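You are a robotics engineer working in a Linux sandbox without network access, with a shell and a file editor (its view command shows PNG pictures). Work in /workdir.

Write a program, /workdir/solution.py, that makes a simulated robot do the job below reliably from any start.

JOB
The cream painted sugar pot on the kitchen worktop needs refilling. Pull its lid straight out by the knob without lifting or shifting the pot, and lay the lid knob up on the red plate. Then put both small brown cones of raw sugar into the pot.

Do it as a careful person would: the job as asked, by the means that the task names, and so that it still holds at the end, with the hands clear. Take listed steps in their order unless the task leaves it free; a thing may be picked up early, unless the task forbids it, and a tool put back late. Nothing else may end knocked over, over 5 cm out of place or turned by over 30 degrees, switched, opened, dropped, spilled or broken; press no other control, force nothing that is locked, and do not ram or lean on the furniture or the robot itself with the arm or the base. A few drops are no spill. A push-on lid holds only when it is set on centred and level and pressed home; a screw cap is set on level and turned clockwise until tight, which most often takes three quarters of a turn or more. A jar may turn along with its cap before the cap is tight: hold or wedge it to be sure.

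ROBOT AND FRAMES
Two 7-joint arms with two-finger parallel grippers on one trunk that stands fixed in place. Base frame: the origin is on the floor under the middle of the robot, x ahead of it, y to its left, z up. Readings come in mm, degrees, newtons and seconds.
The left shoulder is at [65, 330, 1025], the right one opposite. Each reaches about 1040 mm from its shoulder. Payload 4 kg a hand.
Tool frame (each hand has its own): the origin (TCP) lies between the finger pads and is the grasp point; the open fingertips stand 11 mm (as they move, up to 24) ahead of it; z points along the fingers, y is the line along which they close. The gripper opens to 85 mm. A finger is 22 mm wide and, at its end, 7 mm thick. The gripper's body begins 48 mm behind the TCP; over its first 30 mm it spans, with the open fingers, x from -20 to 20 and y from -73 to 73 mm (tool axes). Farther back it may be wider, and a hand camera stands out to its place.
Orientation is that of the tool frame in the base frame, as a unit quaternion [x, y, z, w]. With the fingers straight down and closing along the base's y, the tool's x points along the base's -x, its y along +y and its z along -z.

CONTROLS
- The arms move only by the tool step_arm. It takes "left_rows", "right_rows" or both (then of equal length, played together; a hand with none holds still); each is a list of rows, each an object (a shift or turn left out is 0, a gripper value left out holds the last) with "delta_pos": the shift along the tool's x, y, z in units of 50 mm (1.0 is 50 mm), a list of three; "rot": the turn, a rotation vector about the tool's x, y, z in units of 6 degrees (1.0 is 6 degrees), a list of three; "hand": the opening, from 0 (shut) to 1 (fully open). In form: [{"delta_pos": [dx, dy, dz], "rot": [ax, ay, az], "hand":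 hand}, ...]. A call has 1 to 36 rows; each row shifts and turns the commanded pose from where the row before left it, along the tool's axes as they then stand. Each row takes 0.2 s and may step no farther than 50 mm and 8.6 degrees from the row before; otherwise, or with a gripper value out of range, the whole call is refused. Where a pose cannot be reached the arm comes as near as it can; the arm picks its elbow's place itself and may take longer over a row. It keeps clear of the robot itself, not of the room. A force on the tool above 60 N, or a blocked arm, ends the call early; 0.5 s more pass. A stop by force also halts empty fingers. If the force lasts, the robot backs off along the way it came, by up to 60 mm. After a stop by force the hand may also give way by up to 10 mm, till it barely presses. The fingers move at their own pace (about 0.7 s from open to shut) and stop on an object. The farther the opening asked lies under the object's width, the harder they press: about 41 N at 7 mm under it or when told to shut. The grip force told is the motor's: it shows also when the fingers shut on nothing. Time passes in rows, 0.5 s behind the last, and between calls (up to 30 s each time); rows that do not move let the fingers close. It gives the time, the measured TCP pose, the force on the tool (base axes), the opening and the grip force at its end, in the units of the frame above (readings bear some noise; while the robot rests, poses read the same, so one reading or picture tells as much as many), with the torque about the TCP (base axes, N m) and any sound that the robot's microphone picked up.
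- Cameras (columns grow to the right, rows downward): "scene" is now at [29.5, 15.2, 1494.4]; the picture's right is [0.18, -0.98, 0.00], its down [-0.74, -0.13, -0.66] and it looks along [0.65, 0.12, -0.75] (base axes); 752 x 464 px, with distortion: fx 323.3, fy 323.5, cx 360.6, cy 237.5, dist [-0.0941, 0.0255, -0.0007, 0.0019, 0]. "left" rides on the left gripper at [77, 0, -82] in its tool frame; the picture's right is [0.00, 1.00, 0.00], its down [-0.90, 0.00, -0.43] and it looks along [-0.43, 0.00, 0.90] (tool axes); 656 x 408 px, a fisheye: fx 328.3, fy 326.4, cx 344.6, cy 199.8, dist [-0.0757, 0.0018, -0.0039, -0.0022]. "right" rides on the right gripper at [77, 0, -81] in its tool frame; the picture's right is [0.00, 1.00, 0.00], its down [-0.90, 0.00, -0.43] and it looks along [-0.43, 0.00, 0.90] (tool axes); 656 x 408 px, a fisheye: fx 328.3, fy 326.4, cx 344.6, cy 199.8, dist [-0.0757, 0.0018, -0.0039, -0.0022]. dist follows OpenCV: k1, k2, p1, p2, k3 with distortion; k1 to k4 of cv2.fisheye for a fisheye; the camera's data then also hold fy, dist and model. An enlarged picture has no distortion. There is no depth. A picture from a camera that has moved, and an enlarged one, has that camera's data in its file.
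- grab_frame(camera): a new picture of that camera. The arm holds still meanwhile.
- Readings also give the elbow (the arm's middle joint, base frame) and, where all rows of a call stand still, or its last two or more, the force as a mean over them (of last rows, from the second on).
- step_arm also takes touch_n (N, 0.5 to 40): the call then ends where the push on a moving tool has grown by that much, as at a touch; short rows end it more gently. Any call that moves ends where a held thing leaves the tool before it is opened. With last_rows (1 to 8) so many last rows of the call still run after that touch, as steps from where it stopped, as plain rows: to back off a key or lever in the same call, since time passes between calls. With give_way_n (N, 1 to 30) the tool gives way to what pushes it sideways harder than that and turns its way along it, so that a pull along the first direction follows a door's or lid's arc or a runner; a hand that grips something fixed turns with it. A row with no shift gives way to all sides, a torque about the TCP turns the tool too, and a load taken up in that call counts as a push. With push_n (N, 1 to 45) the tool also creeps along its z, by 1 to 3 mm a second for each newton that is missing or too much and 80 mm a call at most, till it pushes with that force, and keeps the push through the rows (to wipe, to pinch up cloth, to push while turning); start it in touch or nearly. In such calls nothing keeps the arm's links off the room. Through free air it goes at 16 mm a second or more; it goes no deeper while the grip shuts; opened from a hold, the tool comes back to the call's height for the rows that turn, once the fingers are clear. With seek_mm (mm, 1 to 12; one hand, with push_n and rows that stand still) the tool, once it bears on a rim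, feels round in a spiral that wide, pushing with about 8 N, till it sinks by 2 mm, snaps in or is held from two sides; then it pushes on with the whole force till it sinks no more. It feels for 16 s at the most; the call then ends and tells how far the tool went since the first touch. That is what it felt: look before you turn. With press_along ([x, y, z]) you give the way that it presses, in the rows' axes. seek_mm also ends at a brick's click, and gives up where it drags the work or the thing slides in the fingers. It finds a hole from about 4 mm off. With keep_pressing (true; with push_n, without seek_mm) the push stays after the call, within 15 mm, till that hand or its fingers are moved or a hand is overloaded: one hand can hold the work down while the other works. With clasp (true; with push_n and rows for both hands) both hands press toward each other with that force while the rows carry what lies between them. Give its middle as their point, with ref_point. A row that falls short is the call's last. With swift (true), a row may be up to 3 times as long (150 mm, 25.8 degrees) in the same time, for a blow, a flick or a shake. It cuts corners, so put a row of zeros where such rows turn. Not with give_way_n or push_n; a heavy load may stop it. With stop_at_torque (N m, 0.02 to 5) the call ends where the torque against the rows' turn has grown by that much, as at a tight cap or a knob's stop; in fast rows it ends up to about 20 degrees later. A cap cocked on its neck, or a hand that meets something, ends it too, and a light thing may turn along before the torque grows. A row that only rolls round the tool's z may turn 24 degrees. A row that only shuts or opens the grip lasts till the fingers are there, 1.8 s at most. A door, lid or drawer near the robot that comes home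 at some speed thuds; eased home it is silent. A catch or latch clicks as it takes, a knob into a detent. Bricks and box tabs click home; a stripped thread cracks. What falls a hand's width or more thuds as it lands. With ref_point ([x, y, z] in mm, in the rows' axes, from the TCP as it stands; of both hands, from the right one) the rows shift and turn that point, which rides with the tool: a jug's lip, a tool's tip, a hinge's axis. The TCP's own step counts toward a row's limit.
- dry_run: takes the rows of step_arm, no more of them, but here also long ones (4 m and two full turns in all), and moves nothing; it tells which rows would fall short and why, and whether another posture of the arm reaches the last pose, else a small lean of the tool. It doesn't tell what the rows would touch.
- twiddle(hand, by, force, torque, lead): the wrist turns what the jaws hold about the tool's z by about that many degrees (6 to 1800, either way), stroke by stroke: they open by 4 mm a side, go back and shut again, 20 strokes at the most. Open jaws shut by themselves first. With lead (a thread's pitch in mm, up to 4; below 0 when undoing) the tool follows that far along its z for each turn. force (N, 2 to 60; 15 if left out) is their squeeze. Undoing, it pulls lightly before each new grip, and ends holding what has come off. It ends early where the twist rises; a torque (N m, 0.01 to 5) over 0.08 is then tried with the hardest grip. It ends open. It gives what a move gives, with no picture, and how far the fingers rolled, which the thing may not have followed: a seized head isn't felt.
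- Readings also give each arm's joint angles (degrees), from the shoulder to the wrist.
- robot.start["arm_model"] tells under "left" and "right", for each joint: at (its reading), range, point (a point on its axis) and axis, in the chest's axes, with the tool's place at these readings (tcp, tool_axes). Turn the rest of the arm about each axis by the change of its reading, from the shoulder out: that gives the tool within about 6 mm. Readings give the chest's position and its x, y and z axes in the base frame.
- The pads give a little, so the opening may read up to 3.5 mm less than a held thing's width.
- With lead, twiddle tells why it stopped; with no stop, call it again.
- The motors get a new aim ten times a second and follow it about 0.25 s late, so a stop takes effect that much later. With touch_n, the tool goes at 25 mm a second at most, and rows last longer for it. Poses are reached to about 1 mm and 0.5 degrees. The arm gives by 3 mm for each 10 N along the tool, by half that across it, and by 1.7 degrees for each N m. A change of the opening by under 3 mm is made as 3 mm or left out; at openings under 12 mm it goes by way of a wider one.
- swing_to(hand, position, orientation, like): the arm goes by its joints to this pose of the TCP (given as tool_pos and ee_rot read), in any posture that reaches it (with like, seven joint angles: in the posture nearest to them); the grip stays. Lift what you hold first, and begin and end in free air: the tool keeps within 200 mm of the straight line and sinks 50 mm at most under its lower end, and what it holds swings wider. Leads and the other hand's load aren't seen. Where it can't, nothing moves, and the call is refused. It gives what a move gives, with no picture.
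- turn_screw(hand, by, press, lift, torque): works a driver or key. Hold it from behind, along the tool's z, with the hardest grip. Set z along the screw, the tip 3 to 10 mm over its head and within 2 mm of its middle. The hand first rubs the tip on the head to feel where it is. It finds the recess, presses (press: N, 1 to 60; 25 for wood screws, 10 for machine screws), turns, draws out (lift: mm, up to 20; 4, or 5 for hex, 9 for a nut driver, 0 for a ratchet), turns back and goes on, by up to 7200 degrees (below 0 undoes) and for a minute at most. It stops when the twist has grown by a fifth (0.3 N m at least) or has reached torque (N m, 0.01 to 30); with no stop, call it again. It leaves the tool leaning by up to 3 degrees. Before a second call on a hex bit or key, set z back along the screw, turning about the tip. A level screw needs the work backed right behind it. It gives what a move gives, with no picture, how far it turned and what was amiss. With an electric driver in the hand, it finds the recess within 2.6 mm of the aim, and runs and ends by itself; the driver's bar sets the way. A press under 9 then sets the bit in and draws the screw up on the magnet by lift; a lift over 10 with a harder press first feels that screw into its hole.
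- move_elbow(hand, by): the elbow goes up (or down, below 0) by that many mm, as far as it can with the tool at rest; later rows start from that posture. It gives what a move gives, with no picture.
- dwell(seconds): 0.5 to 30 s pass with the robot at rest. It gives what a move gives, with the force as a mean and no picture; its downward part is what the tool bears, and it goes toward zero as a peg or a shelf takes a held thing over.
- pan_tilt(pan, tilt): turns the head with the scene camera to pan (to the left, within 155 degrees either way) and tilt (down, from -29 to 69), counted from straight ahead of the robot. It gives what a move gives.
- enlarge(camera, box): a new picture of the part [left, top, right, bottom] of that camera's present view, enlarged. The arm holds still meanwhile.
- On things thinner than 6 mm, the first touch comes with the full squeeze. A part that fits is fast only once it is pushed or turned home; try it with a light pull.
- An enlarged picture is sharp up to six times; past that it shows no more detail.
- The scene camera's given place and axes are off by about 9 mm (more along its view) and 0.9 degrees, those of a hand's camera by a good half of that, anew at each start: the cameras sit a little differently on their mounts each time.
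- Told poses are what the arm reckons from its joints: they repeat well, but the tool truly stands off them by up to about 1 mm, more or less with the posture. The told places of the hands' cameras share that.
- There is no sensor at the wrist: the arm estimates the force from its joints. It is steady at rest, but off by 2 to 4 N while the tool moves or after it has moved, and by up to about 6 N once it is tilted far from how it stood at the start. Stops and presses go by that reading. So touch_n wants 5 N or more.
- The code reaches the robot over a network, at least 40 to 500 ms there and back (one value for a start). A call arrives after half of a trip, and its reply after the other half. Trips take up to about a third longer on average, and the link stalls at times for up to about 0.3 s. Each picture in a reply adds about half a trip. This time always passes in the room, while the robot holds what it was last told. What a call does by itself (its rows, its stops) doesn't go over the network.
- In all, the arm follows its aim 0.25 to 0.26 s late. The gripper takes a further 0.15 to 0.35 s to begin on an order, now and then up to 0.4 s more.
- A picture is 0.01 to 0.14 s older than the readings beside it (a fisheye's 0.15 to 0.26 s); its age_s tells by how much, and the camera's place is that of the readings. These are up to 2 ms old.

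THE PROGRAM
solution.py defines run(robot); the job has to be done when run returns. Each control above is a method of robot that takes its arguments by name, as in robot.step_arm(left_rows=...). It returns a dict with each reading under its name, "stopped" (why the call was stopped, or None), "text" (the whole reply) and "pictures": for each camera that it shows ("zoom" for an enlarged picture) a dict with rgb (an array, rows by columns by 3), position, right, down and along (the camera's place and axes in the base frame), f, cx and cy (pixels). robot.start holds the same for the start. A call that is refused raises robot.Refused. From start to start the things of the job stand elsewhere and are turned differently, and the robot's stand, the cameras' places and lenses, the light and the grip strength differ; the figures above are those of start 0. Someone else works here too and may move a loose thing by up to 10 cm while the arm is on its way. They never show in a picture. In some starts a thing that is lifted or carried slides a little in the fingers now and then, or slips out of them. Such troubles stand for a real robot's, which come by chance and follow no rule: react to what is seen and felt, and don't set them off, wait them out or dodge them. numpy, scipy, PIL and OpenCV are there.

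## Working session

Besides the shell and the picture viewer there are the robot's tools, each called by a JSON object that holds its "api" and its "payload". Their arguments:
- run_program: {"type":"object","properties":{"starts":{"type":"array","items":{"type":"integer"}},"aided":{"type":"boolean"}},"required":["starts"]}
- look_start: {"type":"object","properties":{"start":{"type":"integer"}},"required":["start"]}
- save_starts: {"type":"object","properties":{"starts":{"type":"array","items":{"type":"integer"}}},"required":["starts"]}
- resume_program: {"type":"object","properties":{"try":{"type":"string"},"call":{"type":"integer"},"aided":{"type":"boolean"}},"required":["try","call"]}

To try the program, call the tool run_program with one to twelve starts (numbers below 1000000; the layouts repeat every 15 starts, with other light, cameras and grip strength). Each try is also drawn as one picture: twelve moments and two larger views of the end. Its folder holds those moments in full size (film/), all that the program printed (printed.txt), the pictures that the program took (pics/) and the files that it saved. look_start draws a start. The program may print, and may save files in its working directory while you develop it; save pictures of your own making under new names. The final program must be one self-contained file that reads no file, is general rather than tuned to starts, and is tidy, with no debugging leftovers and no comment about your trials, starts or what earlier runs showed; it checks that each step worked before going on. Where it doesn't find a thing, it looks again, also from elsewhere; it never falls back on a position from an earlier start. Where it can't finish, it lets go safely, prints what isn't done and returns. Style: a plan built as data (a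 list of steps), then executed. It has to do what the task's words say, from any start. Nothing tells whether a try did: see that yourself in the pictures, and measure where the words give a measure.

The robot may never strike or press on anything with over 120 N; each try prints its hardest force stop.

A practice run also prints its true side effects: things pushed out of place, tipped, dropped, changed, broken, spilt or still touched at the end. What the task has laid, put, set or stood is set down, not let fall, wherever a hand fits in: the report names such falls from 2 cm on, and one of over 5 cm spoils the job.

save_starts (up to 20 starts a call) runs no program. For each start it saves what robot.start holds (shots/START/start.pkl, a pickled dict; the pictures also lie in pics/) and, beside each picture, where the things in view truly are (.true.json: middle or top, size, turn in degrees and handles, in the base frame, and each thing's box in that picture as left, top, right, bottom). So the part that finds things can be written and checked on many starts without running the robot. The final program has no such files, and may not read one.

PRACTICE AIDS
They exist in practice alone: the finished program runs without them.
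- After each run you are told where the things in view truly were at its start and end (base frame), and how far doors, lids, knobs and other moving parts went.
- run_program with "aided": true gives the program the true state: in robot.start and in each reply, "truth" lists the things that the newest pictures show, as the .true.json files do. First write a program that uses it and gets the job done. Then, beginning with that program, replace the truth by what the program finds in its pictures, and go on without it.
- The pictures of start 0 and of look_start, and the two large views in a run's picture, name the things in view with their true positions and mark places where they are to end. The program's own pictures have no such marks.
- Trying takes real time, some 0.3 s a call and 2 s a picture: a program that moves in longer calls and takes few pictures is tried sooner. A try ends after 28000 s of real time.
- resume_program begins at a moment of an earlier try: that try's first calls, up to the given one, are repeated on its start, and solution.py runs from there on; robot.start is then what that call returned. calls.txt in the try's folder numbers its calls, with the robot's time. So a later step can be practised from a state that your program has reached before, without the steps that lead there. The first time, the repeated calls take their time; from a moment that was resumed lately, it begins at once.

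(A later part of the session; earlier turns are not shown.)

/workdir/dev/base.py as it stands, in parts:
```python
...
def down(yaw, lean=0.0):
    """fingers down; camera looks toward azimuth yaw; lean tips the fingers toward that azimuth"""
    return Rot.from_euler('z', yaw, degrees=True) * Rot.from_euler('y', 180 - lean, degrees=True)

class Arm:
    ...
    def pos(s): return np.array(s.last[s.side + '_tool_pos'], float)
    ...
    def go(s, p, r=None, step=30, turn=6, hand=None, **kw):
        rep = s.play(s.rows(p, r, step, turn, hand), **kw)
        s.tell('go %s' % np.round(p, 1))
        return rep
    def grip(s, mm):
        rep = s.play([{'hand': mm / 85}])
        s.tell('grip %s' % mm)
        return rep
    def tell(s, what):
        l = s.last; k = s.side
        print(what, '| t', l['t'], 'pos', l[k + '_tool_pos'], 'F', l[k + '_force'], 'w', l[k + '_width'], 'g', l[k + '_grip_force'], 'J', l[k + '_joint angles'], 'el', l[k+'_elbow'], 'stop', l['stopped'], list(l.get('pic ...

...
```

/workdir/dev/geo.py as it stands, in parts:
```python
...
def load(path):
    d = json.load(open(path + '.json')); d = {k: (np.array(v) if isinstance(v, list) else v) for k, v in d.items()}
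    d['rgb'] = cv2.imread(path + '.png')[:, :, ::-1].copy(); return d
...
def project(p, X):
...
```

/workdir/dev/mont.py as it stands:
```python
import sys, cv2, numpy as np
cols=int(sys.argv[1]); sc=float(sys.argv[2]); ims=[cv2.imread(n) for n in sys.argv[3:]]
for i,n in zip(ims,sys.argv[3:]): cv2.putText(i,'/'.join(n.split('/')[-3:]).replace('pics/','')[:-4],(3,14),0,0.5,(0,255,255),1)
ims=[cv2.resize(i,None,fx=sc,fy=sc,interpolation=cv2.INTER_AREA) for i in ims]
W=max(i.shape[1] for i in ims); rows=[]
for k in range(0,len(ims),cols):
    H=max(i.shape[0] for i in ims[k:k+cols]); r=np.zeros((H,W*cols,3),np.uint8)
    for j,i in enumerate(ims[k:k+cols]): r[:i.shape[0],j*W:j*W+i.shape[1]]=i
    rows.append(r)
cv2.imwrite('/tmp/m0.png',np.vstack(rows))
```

```bash
cd /workdir/runs/004_start0; grep -v '^left\|^t:\|^lef' printed.txt | sed -e "s/('ugar pot', \[744.0, 433.0, 956.0\], 0)//; s/ J \[.*\] stop/ stop/; s/\.0\b//g" | cut -c1-170 | sed -n '2,75p'; ls pics/*.png | sed 's/pics.//; s/.png//' | tr '\n' ' '; cd pics; python3 /workdir/dev/mont.py 3 0.75 $(ls *zoom.png)
```

```text
swing | t 12.5 pos [479.5, 350.2, 1180.3] F [-2, -0.9, 1] w 85.3 g 0 stop None []
t_torque: [-0.03, 0.04, -0.11]
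right_width: 85.3
right_grip_force: 0.1
right_joint angles: [21.2, 17.8, -5.8, 56.8, 1.8, 105.5, 153.7]
right_elbow: [180.9, -289.2, 1426]
chest position: [-0.2, 0.1, 1024.9]
chest axes: [[1, 0, 0], [0, 1, 0], [0, 0, 1]]
head pan, tilt: [10.1, 48.5]
    [(' pot lid', [744, 433, 1022], 0), ('aw sugar', [678, 337, 928], 0), , ('aw sugar', [515, 285, 928], 0)]
go [ 686.   417.5 1090. ] | t 15.4 pos [687.5, 416.7, 1090.6] F [-1.7, -1.4, 1.3] w 47.3 g 0.1 stop None []
    [(' pot lid', [744, 433, 1022], 0), ('aw sugar', [678, 337, 928], 0), , ('aw sugar', [515, 285, 928], 0)]
go [ 733.9  430.3 1051.2] | t 18.7 pos [733.2, 430.4, 1050.8] F [-2.2, -1.7, 0.5] w 47.3 g 0.1 stop None []
    [(' pot lid', [744, 433, 1022], 0), ('aw sugar', [678, 337, 928], 0), , ('aw sugar', [515, 285, 928], 0)]
grip 0 | t 20.8 pos [732.8, 430.2, 1051] F [-2.3, -1.6, 0.5] w 21.6 g 40.9 stop None []
    [(' pot lid', [744, 433, 1023], 0), ('aw sugar', [678, 337, 928], 0), , ('aw sugar', [515, 285, 928], 0)]
go [ 732.8  430.2 1081. ] | t 22.9 pos [732.9, 430, 1081] F [-1, -0.2, -1.3] w 21.6 g 40.4 stop None []
    [(' pot lid', [744, 433, 1052], 0), ('aw sugar', [678, 337, 928], 0), , ('aw sugar', [515, 285, 928], 0)]
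go [ 761.9  218.  1081. ] | t 25.9 pos [761.8, 218.9, 1081.2] F [-1.4, 0.6, -0.2] w 21.6 g 40.6 stop None []
    [(' pot lid', [773, 221, 1053], 0), ('aw sugar', [678, 337, 928], 0), , ('aw sugar', [515, 285, 928], 0)]
go [761.9 218.  979. ] | t 28.7 pos [762.1, 217.7, 978.8] F [-1.7, -0.7, 1.1] w 21.6 g 41.1 stop None []
    [(' pot lid', [773, 220, 951], 0), ('aw sugar', [678, 337, 928], 0), , ('aw sugar', [515, 285, 928], 0)]
go [761.9 218.  954. ] | t 32.2 pos [761.4, 217.2, 964.5] F [-1, -1, 2.2] w 21.6 g 40.6 stop stopped in row 11 (left hand): the force on the tool changed by as much as wa
    [(' pot lid', [773, 220, 936], 0), ('aw sugar', [678, 337, 928], 0), , ('aw sugar', [515, 285, 928], 0)]
grip 45 | t 34.2 pos [761.5, 217.2, 964.6] F [-0.9, -1, 1.9] w 45.5 g 0 stop None []
go [761.5 217.2 994.6] | t 35.6 pos [761.4, 217.3, 994.5] F [-1, 0.2, -1.2] w 45.5 g 0 stop None []
    [(' pot lid', [773, 220, 936], 0), ('aw sugar', [678, 337, 928], 0), , ('aw sugar', [515, 285, 928], 0)]
go [ 773.  221. 1085.] | t 37.8 pos [773.1, 221.3, 1084.5] F [-0.7, -1, -1.1] w 45.5 g 0.1 stop None []
    [(' pot lid', [773, 220, 936], 0), ('aw sugar', [678, 337, 928], 0), , ('aw sugar', [515, 285, 928], 0)]
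go [ 686.   417.5 1085. ] | t 41.2 pos [686.3, 417.2, 1085.7] F [-0.8, -0.1, 0.8] w 45.5 g 0 stop None []
    [(' pot lid', [773, 220, 936], 0), ('aw sugar', [678, 337, 928], 0), , ('aw sugar', [515, 285, 928], 0)]
go [ 744.  433. 1075.] | t 43.7 pos [744.4, 433.6, 1075.1] F [-2.7, -1.6, 0.6] w 45.5 g 0.1 stop None []
    [(' pot lid', [773, 220, 936], 0), ('aw sugar', [678, 337, 928], 0), , ('aw sugar', [515, 285, 928], 0)]
go [ 649.   329.2 1060. ] | t 46.5 pos [648.6, 329.6, 1060.2] F [-1.4, -0.6, 0.5] w 51.5 g 0 stop None []
    [(' pot lid', [773, 220, 936], 0), ('aw sugar', [678, 337, 928], 0), , ('aw sugar', [515, 285, 928], 0)]
go [669.7 334.8 953.3] | t 50 pos [670.6, 333.1, 952.7] F [-0.7, 0.6, 2.2] w 51.5 g 0.2 stop None []
    [(' pot lid', [773, 220, 936], 0), ('aw sugar', [678, 337, 928], 0), , ('aw sugar', [515, 285, 928], 0)]
grip 10 | t 52.3 pos [670.4, 333.6, 953.4] F [-0.8, 0.9, 2.1] w 26 g 40.9 stop None []
    [(' pot lid', [773, 220, 936], 0), ('aw sugar', [679, 335, 928], 0), , ('aw sugar', [515, 285, 928], 0)]
go [ 670.4  333.6 1058.4] | t 55.3 pos [670, 333.2, 1058.9] F [-1.2, -0.8, -1.5] w 26 g 41 stop None []
    [(' pot lid', [773, 220, 936], 0), ('aw sugar', [678, 335, 1033], 0), , ('aw sugar', [515, 285, 928], 0)]
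go [ 610.   163.2 1088.9] | t 60.8 pos [609.7, 161.8, 1088.6] F [2.8, -0.9, 0.9] w 85.3 g 0.1 stop None []
    [(' pot lid', [773, 220, 936], 0), ('aw sugar', [678, 335, 1033], 0), , ('aw sugar', [515, 285, 928], 0)]
go [ 450 -150 1200] | t 66.3 pos [449.8, -149.6, 1200.8] F [-0.2, 1.2, -0.2] w 85.3 g 0.2 stop None []
go [ 736.   429.2 1058.9] | t 68.1 pos [735.7, 430, 1058.1] F [-1.3, -1.5, 0] w 26 g 41.1 stop None []
    [(' pot lid', [773, 220, 936], 0), ('aw sugar', [744, 432, 1033], 0), , ('aw sugar', [515, 285, 928], 0)]
go [ 736.   429.2 1018.9] | t 70.2 pos [735.8, 429.6, 1018.1] F [-1, -1.3, 1] w 26 g 40.9 stop None []
    [(' pot lid', [773, 220, 936], 0), ('aw sugar', [744, 432, 993], 0), , ('aw sugar', [515, 285, 928], 0)]
go [751.5 433.3 968.9] | t 75.4 pos [746.6, 432.2, 987.4] F [-1.2, -1.1, 1.5] w 26 g 40.9 stop stopped in row 19 (left hand): the force on the tool changed by as much as 
    [(' pot lid', [773, 220, 936], 0), ('aw sugar', [755, 434, 962], 0), , ('aw sugar', [515, 285, 928], 0)]
grip 31 | t 77.6 pos [746.6, 432.4, 988.2] F [-0.6, -1.1, 2] w 30.7 g 0.1 stop None []
    [(' pot lid', [773, 220, 936], 0), ('aw sugar', [751, 432, 932], 0), , ('aw sugar', [515, 285, 928], 0)]
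go [ 736.   429.2 1018.9] | t 79.8 pos [735.3, 429.1, 1018.3] F [-0.6, -0.2, -1.8] w 30.7 g 0.1 stop None []
go [ 736.   429.2 1058.9] | t 81.6 pos [736.3, 429.4, 1059] F [-1, -1.3, -0.4] w 30.7 g 0.1 stop None []
go [ 715.   425.2 1065. ] | t 83.7 pos [714.7, 424.6, 1065.6] F [-0.5, -1.5, -0.7] w 85.3 g 0.1 stop None []
    [(' pot lid', [773, 220, 936], 0), ('aw sugar', [751, 432, 932], 0), , ('aw sugar', [515, 285, 928], 0)]
go [ 486.   277.2 1060. ] | t 87.6 pos [486.2, 277.4, 1060.1] F [-0.9, 0.6, 0.9] w 51.2 g 0.2 stop None []
    [(' pot lid', [773, 220, 936], 0), ('aw sugar', [751, 432, 932], 0), , ('aw sugar', [515, 285, 928], 0)]
go [506.7 282.8 953.3] | t 91.1 pos [506.5, 282.4, 953.7] F [-0.4, -0.2, 1.9] w 51.2 g 0.1 stop None []
    [(' pot lid', [773, 220, 936], 0), ('aw sugar', [751, 432, 932], 0), , ('aw sugar', [515, 285, 928], 0)]
grip 10 | t 93.7 pos [506.9, 282.5, 954.6] F [-0.1, 0, 2.9] w 25.5 g 41 stop None []
    [(' pot lid', [773, 220, 936], 0), ('aw sugar', [751, 432, 932], 0), , ('aw sugar', [515, 284, 928], 0)]
go [ 506.9  282.5 1059.6] | t 96.5 pos [507.2, 283.3, 1059] F [-1.6, -0.6, -1.2] w 25.5 g 40.8 stop None []
    [(' pot lid', [773, 220, 936], 0), ('aw sugar', [751, 432, 932], 0), , ('aw sugar', [516, 285, 1032], 0)]
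go [ 736.2  431.3 1059. ] | t 99.8 pos [737.1, 430.5, 1058.2] F [-1.7, -0.5, 0.4] w 25.5 g 40.7 stop None []
    [(' pot lid', [773, 220, 936], 0), ('aw sugar', [751, 432, 932], 0), , ('aw sugar', [745, 432, 1031], 0)]
go [ 736.2  431.3 1019. ] | t 102 pos [735.3, 430.9, 1019.7] F [-1.1, -0.5, 0.9] w 25.5 g 41.2 stop None []
    [(' pot lid', [773, 220, 936], 0), ('aw sugar', [751, 432, 932], 0), , ('aw sugar', [744, 433, 993], 0)]
go [751.7 435.4 969. ] | t 106.7 pos [744.2, 432.8, 994.7] F [-1.8, -0.6, 0.8] w 25.5 g 40.7 stop stopped in row 17 (left hand): the force on the tool changed by as much 
    [(' pot lid', [773, 220, 936], 0), ('aw sugar', [751, 432, 932], 0), , ('aw sugar', [753, 435, 968], 0)]
grip 30.5 | t 108.6 pos [744.3, 432.9, 994.8] F [-1.7, -0.5, 0.6] w 30.4 g 0 stop None []
    [(' pot lid', [773, 220, 936], 0), ('aw sugar', [751, 432, 932], 0), , ('aw sugar', [753, 435, 968], 0)]
go [ 736.2  431.3 1019. ] | t 110.7 pos [735.9, 431.2, 1018.3] F [-1.1, -1, -0.4] w 30.4 g 0 stop None []
go [ 736.2  431.3 1059. ] | t 112.6 pos [736.2, 431.8, 1058.6] F [-1.6, -0.5, -0.6] w 30.4 g 0.1 stop None []
000_left 000_right 000_scene 004_left 006_left 007_zoom 010_left 012_left 014_left 017_left 019_left 022_left 025_left 028_left 029_zoom 031_left 032_zoom 035_left 036_zoom 038_left 039_zoom 042_left 044_left 047_left 050_right 051_zoom 055_left 057_left 060_left 062_left 067_left 068_zoom 071_left 072_zoom 074_left 077_left 079_left 082_left 084_left 087_left 089_left 094_left 095_zoom 
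```

View /tmp/m0.png

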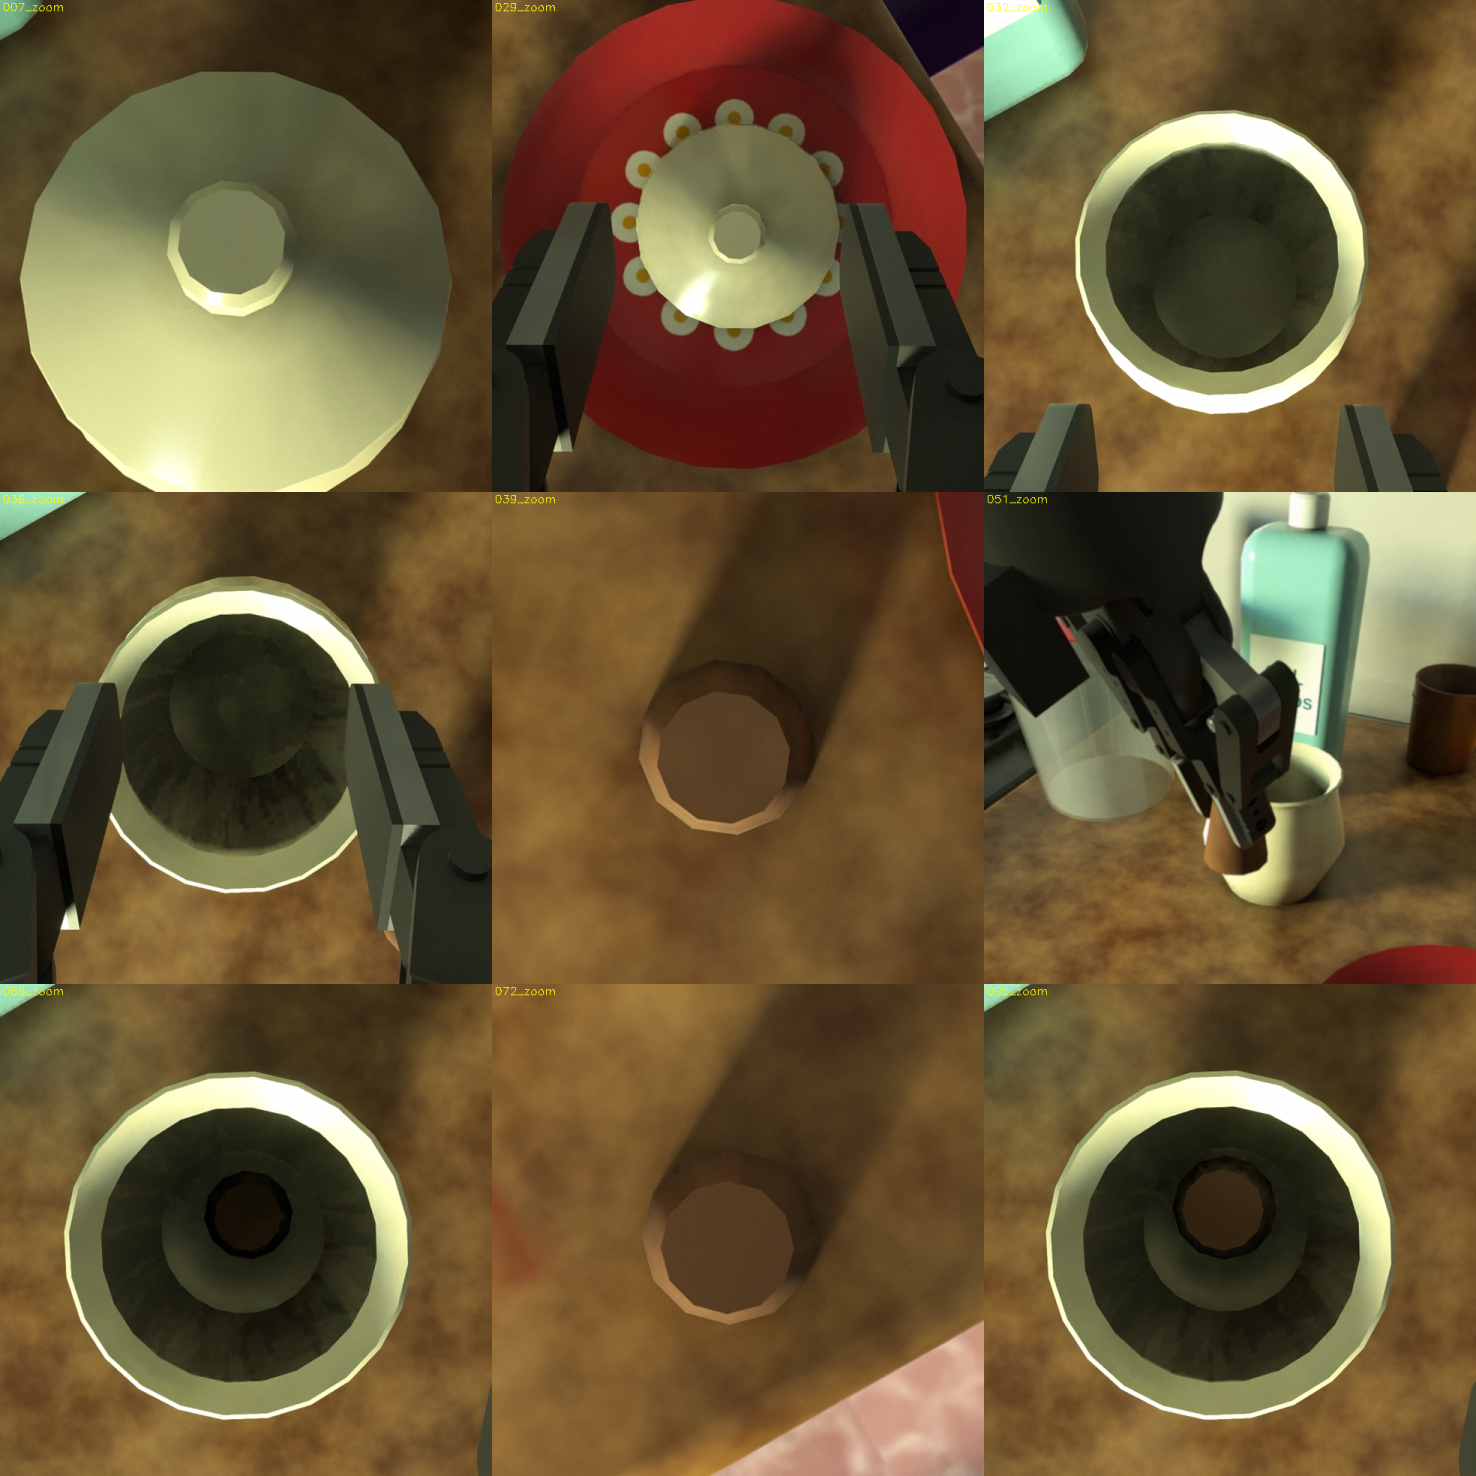

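```bash
cd /workdir/runs/004_start0/pics; python3 /workdir/dev/mont.py 3 0.8 004_left.png 006_left.png 010_left.png 014_left.png 017_left.png 025_left.png 038_left.png 042_left.png 047_left.png 055_left.png 071_left.png 082_left.png
```

```text
(no output)
```

View /tmp/m0.png

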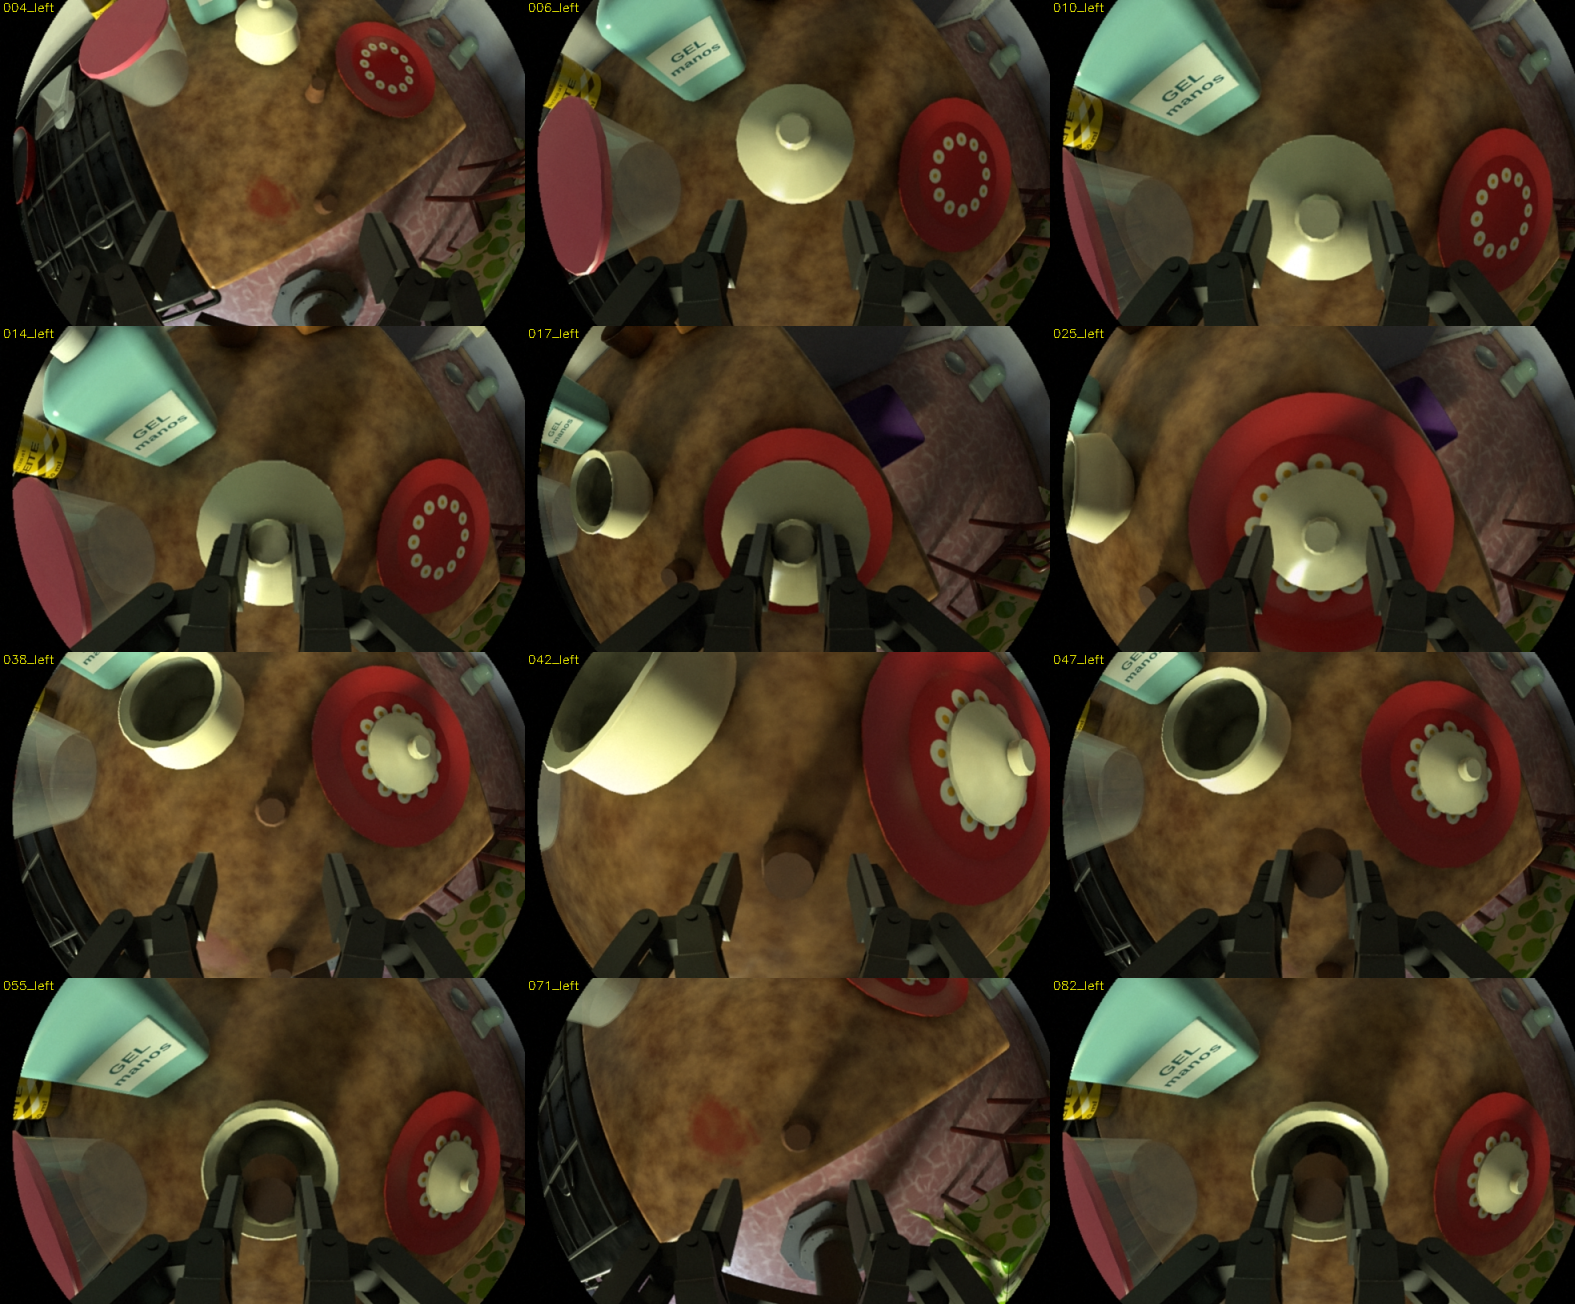

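```bash
cd /workdir/runs/004_start0/; ls film; python3 /workdir/dev/mont.py 2 1 pics/050_right.png film/$(ls film | sed -n 6p) film/$(ls film | sed -n 3p) film/$(ls film | sed -n 8p); grep -A0 "610" printed.txt | cut -c1-200
```

```text
00_0s.png
01_19s.png
02_26s.png
03_38s.png
04_50s.png
05_55s.png
06_66s.png
07_75s.png
08_88s.png
09_100s.png
10_107s.png
11_117s.png
go [ 610.   163.2 1088.9] | t 60.8 pos [609.7, 161.8, 1088.6] F [2.8, -0.9, 0.9] w 85.3 g 0.1 J [14.7, 36.4, -17.9, 88.6, -92.0, 32.8, 120.0] el [301.0, -272.9, 1364.8] stop None []
```

View /tmp/m0.png

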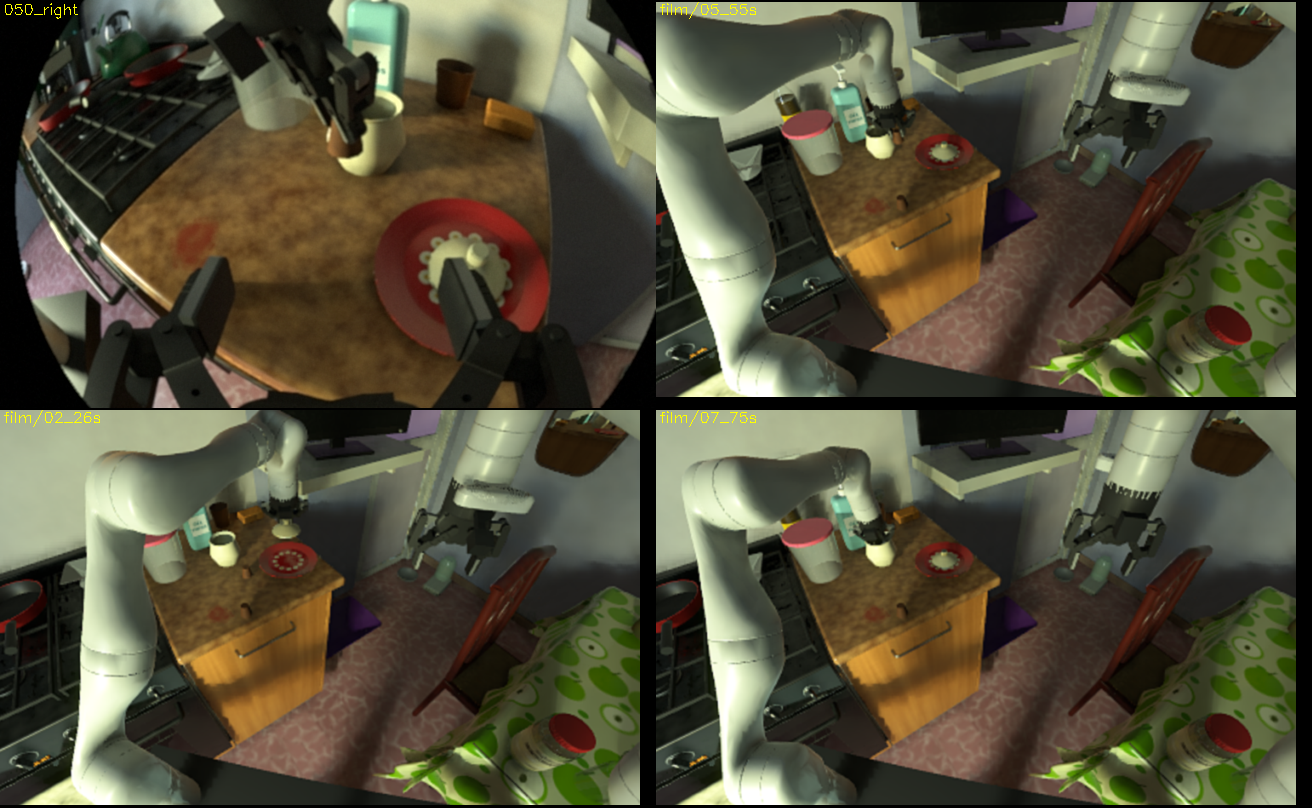

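```bash
cd /workdir/dev; python3 -c "
from geo import *
R='../runs/004_start0/pics/'
r=load(R+'050_right'); l=load(R+'047_left'); z=load(R+'051_zoom')
print(l['position'],r['position'],r['along'])
tcp=np.array([670,333.2,1058.9]); Rr=Rot.from_quat([0.974, 0.128, 0.188, -0.025])
im=cv2.resize(r['rgb'][:,:,::-1],None,fx=2,fy=2); im=(255*(im/255.)**0.6).astype(np.uint8)
for X,c in [(l['position'],(0,0,255)),(tcp,(0,255,0))]+[(tcp+Rr.apply([0,0,-k]),(255,0,0)) for k in (40,80,120)]+[(tcp+Rr.apply([-77,0,-82]),(255,255,0))]+[(tcp+Rr.apply([0,k,-82]),(255,0,255)) for k in (-77,77)]:
    u=project(r,X)*2; print(u); cv2.circle(im,tuple(int(v) for v in u),5,c,-1)
s=cv2.imread('../runs/003_start0/pics/002_scene.png')[280:460,170:610]; s=cv2.resize(s,(1312,537),interpolation=cv2.INTER_CUBIC); s=(255*(s/255.)**0.6).astype(np.uint8)
cv2.imwrite('/tmp/m0.png',np.vstack([im[:420],s]))
"
```

```text
[ 710.1  343.6 1163.2] [ 592.9  115.  1189. ] [ 0.2348  0.6593 -0.7143]
[776.4804278  -34.55345665]
[686.70886375 215.68519225]
[652.39856946 141.80730122]
[611.35760588  56.5772956 ]
[564.41169272 -36.53843876]
[416.56615938 190.12023918]
[524.44450172  26.67449858]
[762.49217784 110.65496212]
```

View /tmp/m0.png

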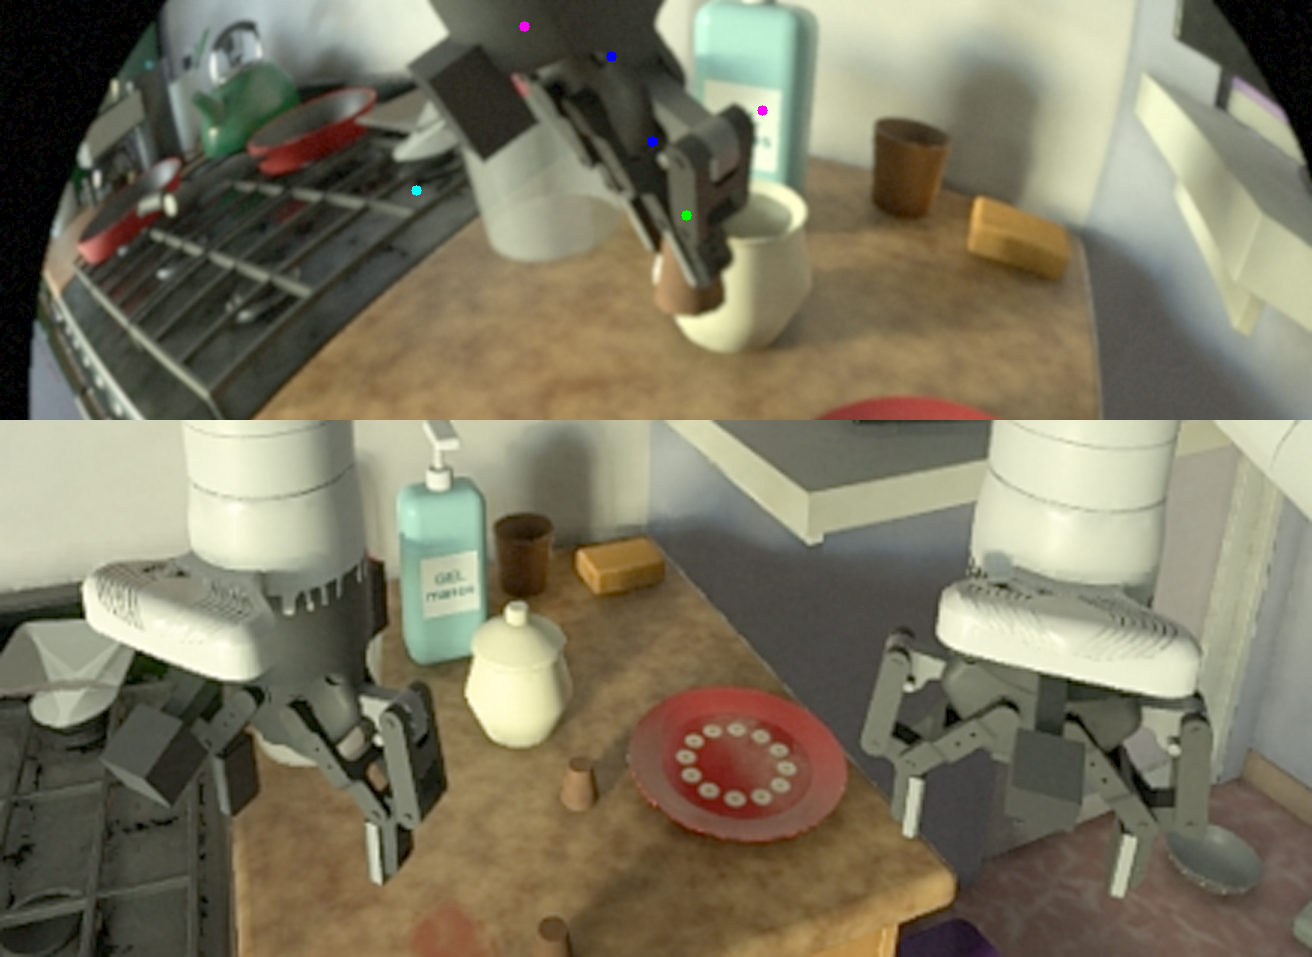

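```bash
cd /workdir/dev; cat > e4.py <<'EOF'
SH = np.array([65., 330, 1025])
def up(az, lean):
    return down(az, lean) * Rot.from_euler('z', 180, degrees=True)
def unit(az): return np.array([math.cos(math.radians(az)), math.sin(math.radians(az)), 0])
def azim(X): return math.degrees(math.atan2(X[1] - SH[1], X[0] - SH[0]))
def tip(w): return math.sqrt(57.5**2 - (w / 2 - 5.7)**2) - 33
def hand_points(w):
    t = tip(w); P = []
    for x, y, z in [(11, w/2+7, t), (11, w/2+14, t-22), (14, w/2+31, t-48), (14, 68, -65), (14, 68, -85), (30, 30, -90), (40, 15, -110), (33, 33, -200), (33, 33, -300)]:
        P += [(a*x, b*y, z) for a in (-1, 1) for b in (-1, 1)]
    for x, y, z in [(62, 17, -84), (95, 17, -72), (105, 17, -105), (88, 47, -150), (-60, 17, -115)]:
        P += [(x, b*y, z) for b in (-1, 1)]
    return np.array(P, float)
def clearance(p, R, w, obs):
    P = p + R.apply(hand_points(w))
    return min(np.maximum(np.hypot(*(P[:, :2] - o[:2]).T) - o[2], P[:, 2] - o[3]).min() for o in obs)
def choose(X, obs, leans, pref):
    best = None
    for lean in leans:
        for da in range(-60, 61, 10):
            az = azim(X) + da; R = up(az, lean); p = X - R.apply([0, 0, 24])
            c = min(clearance(p + [0, 0, dz], R, 48, obs) for dz in (0, 40, 80))
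            d = [np.linalg.norm(p + [0, 0, dz] - R.apply([0, 0, 310]) - SH) for dz in (0, 100 if X[2] < 1000 else 30)]
            cost = 3 * max(0, 25 - c) + abs(da) * 0.3 + abs(lean - pref) + 5 * max(0, max(d) - 710) + 2 * max(0, 300 - min(d))
            if best is None or cost < best[0]: best = (cost, az, lean, c, d)
    print('choose', best)
    return best[1], best[2]
def run(robot):
    a = Arm(robot, 'left'); b = Arm(robot, 'right')
    T = {}; keep = []; cones = []
    def learn(r):
        cs = []
        for t in r['truth']:
            if 'cone' in t['name']: cs.append(t); continue
            T[t['name']] = np.array(t['centre']) ; T[t['name'] + '_tilt'] = t.get('tilt')
        if cs: cones[:] = cs
    learn(robot.start)
    def snap(tag, X=None, h=70):
        r = robot.grab_frame(camera='left'); learn(r); r['tag'] = tag; keep.append(r)
        print('  @', tag, [(t['name'].split()[-1], [int(v) for v in t['centre']], t.get('tilt')) for t in r['truth'] if 'sugar' in t['name'] or 'plate' in t['name']])
        if X is not None:
            u, v = project(r['pictures']['left'], X)
            r = robot.enlarge(camera='left', box=[int(max(0, u - h)), int(max(0, v - h)), int(min(656, u + h)), int(min(408, v + h))])
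            r['tag'] = tag + '_zoom'; keep.append(r)
    pot = lambda: T['painted sugar pot']; plate = lambda: T['stall plate']; lid = lambda: T['sugar pot lid']
    def at(X, z): return np.r_[X[:2], z]
    def obs(*more):
        o = [np.r_[T[n][:2], r, z] for n, r, z in [('storage tub', 76, 1072), ('hand gel bottle', 48, 1185)] if n in T]
        return o + list(more) + [np.array([0, 0, 1, 0.])]
    try:
        b.go([400, -200, 1200])
        W = (pot() + plate()) / 2; az0 = azim(W); u = unit(az0); v = unit(az0 + 90); D = np.hypot(*(W - SH)[:2])
        rho = max(D - 290, 290); lean0 = float(np.clip(25.5 + math.degrees(math.atan2(D - 150 - rho, 390)), 22, 45))
        def view(s):
            R = up(az0, lean0); return at(SH + rho * u + s * v, 1300) - R.apply([77, 0, -82]), R
        p, R = view(70)
        a.last = robot.swing_to(hand='left', position=p.tolist(), orientation=R.as_quat().tolist(), like=[-az0, 10, 0, 100, 0, 50, 0]); a.tell('swing')
        snap('survey'); a.go(*view(-70)); snap('survey')
        for attempt in range(3):
            az, L = choose(at(lid(), lid()[2] + 12), obs(), (30, 35, 40), 32); R = up(az, L)
            for k in range(3):
                X = lid().copy()
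                a.go(at(X - 65 * unit(az), 1080), R); snap('lid', X)
                if np.linalg.norm(X - lid()) < 3: break
            g = at(X + 5.5 * unit(az), X[2] + 12) - R.apply([0, 0, 24])
            a.go(g + [0, 0, 22], hand=48 / 85); snap('lid_near')
            if np.linalg.norm(X - lid()) > 3: continue
            a.go(g, step=8); a.grip(0)
            a.go(at(g, 1078), step=6); snap('lid_held')
            if a.last['left_width'] < 10: continue
            off = g - X
            az2, L2 = choose(at(plate(), 1040), obs(), (L,), L); R2 = up(az2, L)
            off = Rot.from_euler('z', az2 - az, degrees=True).apply(off)
            P = plate().copy()
            a.go(at(P + off - 60 * unit(az2), 1078), R2, step=20); snap('plate')
            if a.last['left_width'] < 10: continue
            a.go(at(plate() + off, 985), step=15); snap('plate_near')
            if a.last['left_width'] < 10: continue
            a.go(at(plate() + off, 955), step=3, touch_n=5); a.grip(48); a.go(a.pos() + [0, 0, 30], step=10)
            a.go(at(plate() - 65 * unit(az2), 1070), hand=1); snap('lid_down', at(plate(), 930), 110)
            break
        for attempt in range(5):
            if attempt != 1:
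                a.go(*view(70)); snap('cones'); a.go(*view(-70)); snap('cones')
            todo = [c for c in cones if np.hypot(*(np.array(c['centre']) - pot())[:2]) > 45]
            if not todo and attempt == 1:
                a.go(*view(70)); snap('cones')
                todo = [c for c in cones if np.hypot(*(np.array(c['centre']) - pot())[:2]) > 45]
            if not todo: break
            c = np.array(todo[0]['centre'])
            def again(c): return min((np.array(t['centre']) for t in cones), key=lambda q: np.linalg.norm(q - c))
            for k in range(3):
                O = obs(np.r_[pot()[:2], 52, 1002], np.r_[plate()[:2], 100, 927], *[np.r_[t['centre'][:2], 15, 946] for t in todo[1:]])
                az, L = choose(at(c, 932), O, (12, 18, 25, 32, 38), 25); R = up(az, L)
                a.go(at(c - 65 * unit(az), 1060), up(az, max(L, 25))); snap('cone', c, 50)
                if np.linalg.norm(c - again(c)) < 3: break
                c = again(c)
            g = at(c, c[2] + 6) - R.apply([0, 0, 24])
            a.go(g + [0, 0, 60], R, hand=48 / 85); a.go(g + [0, 0, 30]); snap('cone_near', c, 70)
            if np.linalg.norm(c - again(c)) > 3: a.go(at(g, 1058), hand=1); continue
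            a.go(g, step=8); a.grip(0)
            a.go(at(g, 1058), up(az, max(L, 25)), step=15)
            if a.last['left_width'] < 10: snap('lost'); a.go(at(g, 1058), hand=1); continue
            az, L = choose(at(pot(), 1030), obs(), (25, 30, 35), 25); R = up(az, L)
            a.go(at(pot() - 80 * unit(az), 1058), R, step=20); snap('pot')
            if a.last['left_width'] < 10: a.go(at(a.pos(), 1058), hand=1); continue
            neck = at(pot(), 997); z = R.apply([0, 0, 1])
            a.go(at(pot() - 20 * unit(az), 1058)); snap('pot_near')
            if a.last['left_width'] < 10: a.go(at(a.pos(), 1058), hand=1); continue
            neck = at(pot(), 997)
            a.go(neck - 30 * z, step=10)
            a.go(neck + 7 * z, step=3, touch_n=5); snap('in')
            a.grip(a.last['left_width'] + 4.5)
            a.go(neck - 35 * z, step=10)
            a.go(at(pot() - 50 * unit(az), 1062), hand=1); snap('inside', at(pot(), 970), 90)
    finally:
        print('TRUTH', {k: v.tolist() for k, v in T.items() if 'tilt' not in k})
        pickle.dump([robot.start] + keep, open('keep.pkl', 'wb'))
EOF
cat base.py geo.py e4.py > ../solution.py; echo "print('.' * 1)" > /dev/null
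```

```text
(no output)
```

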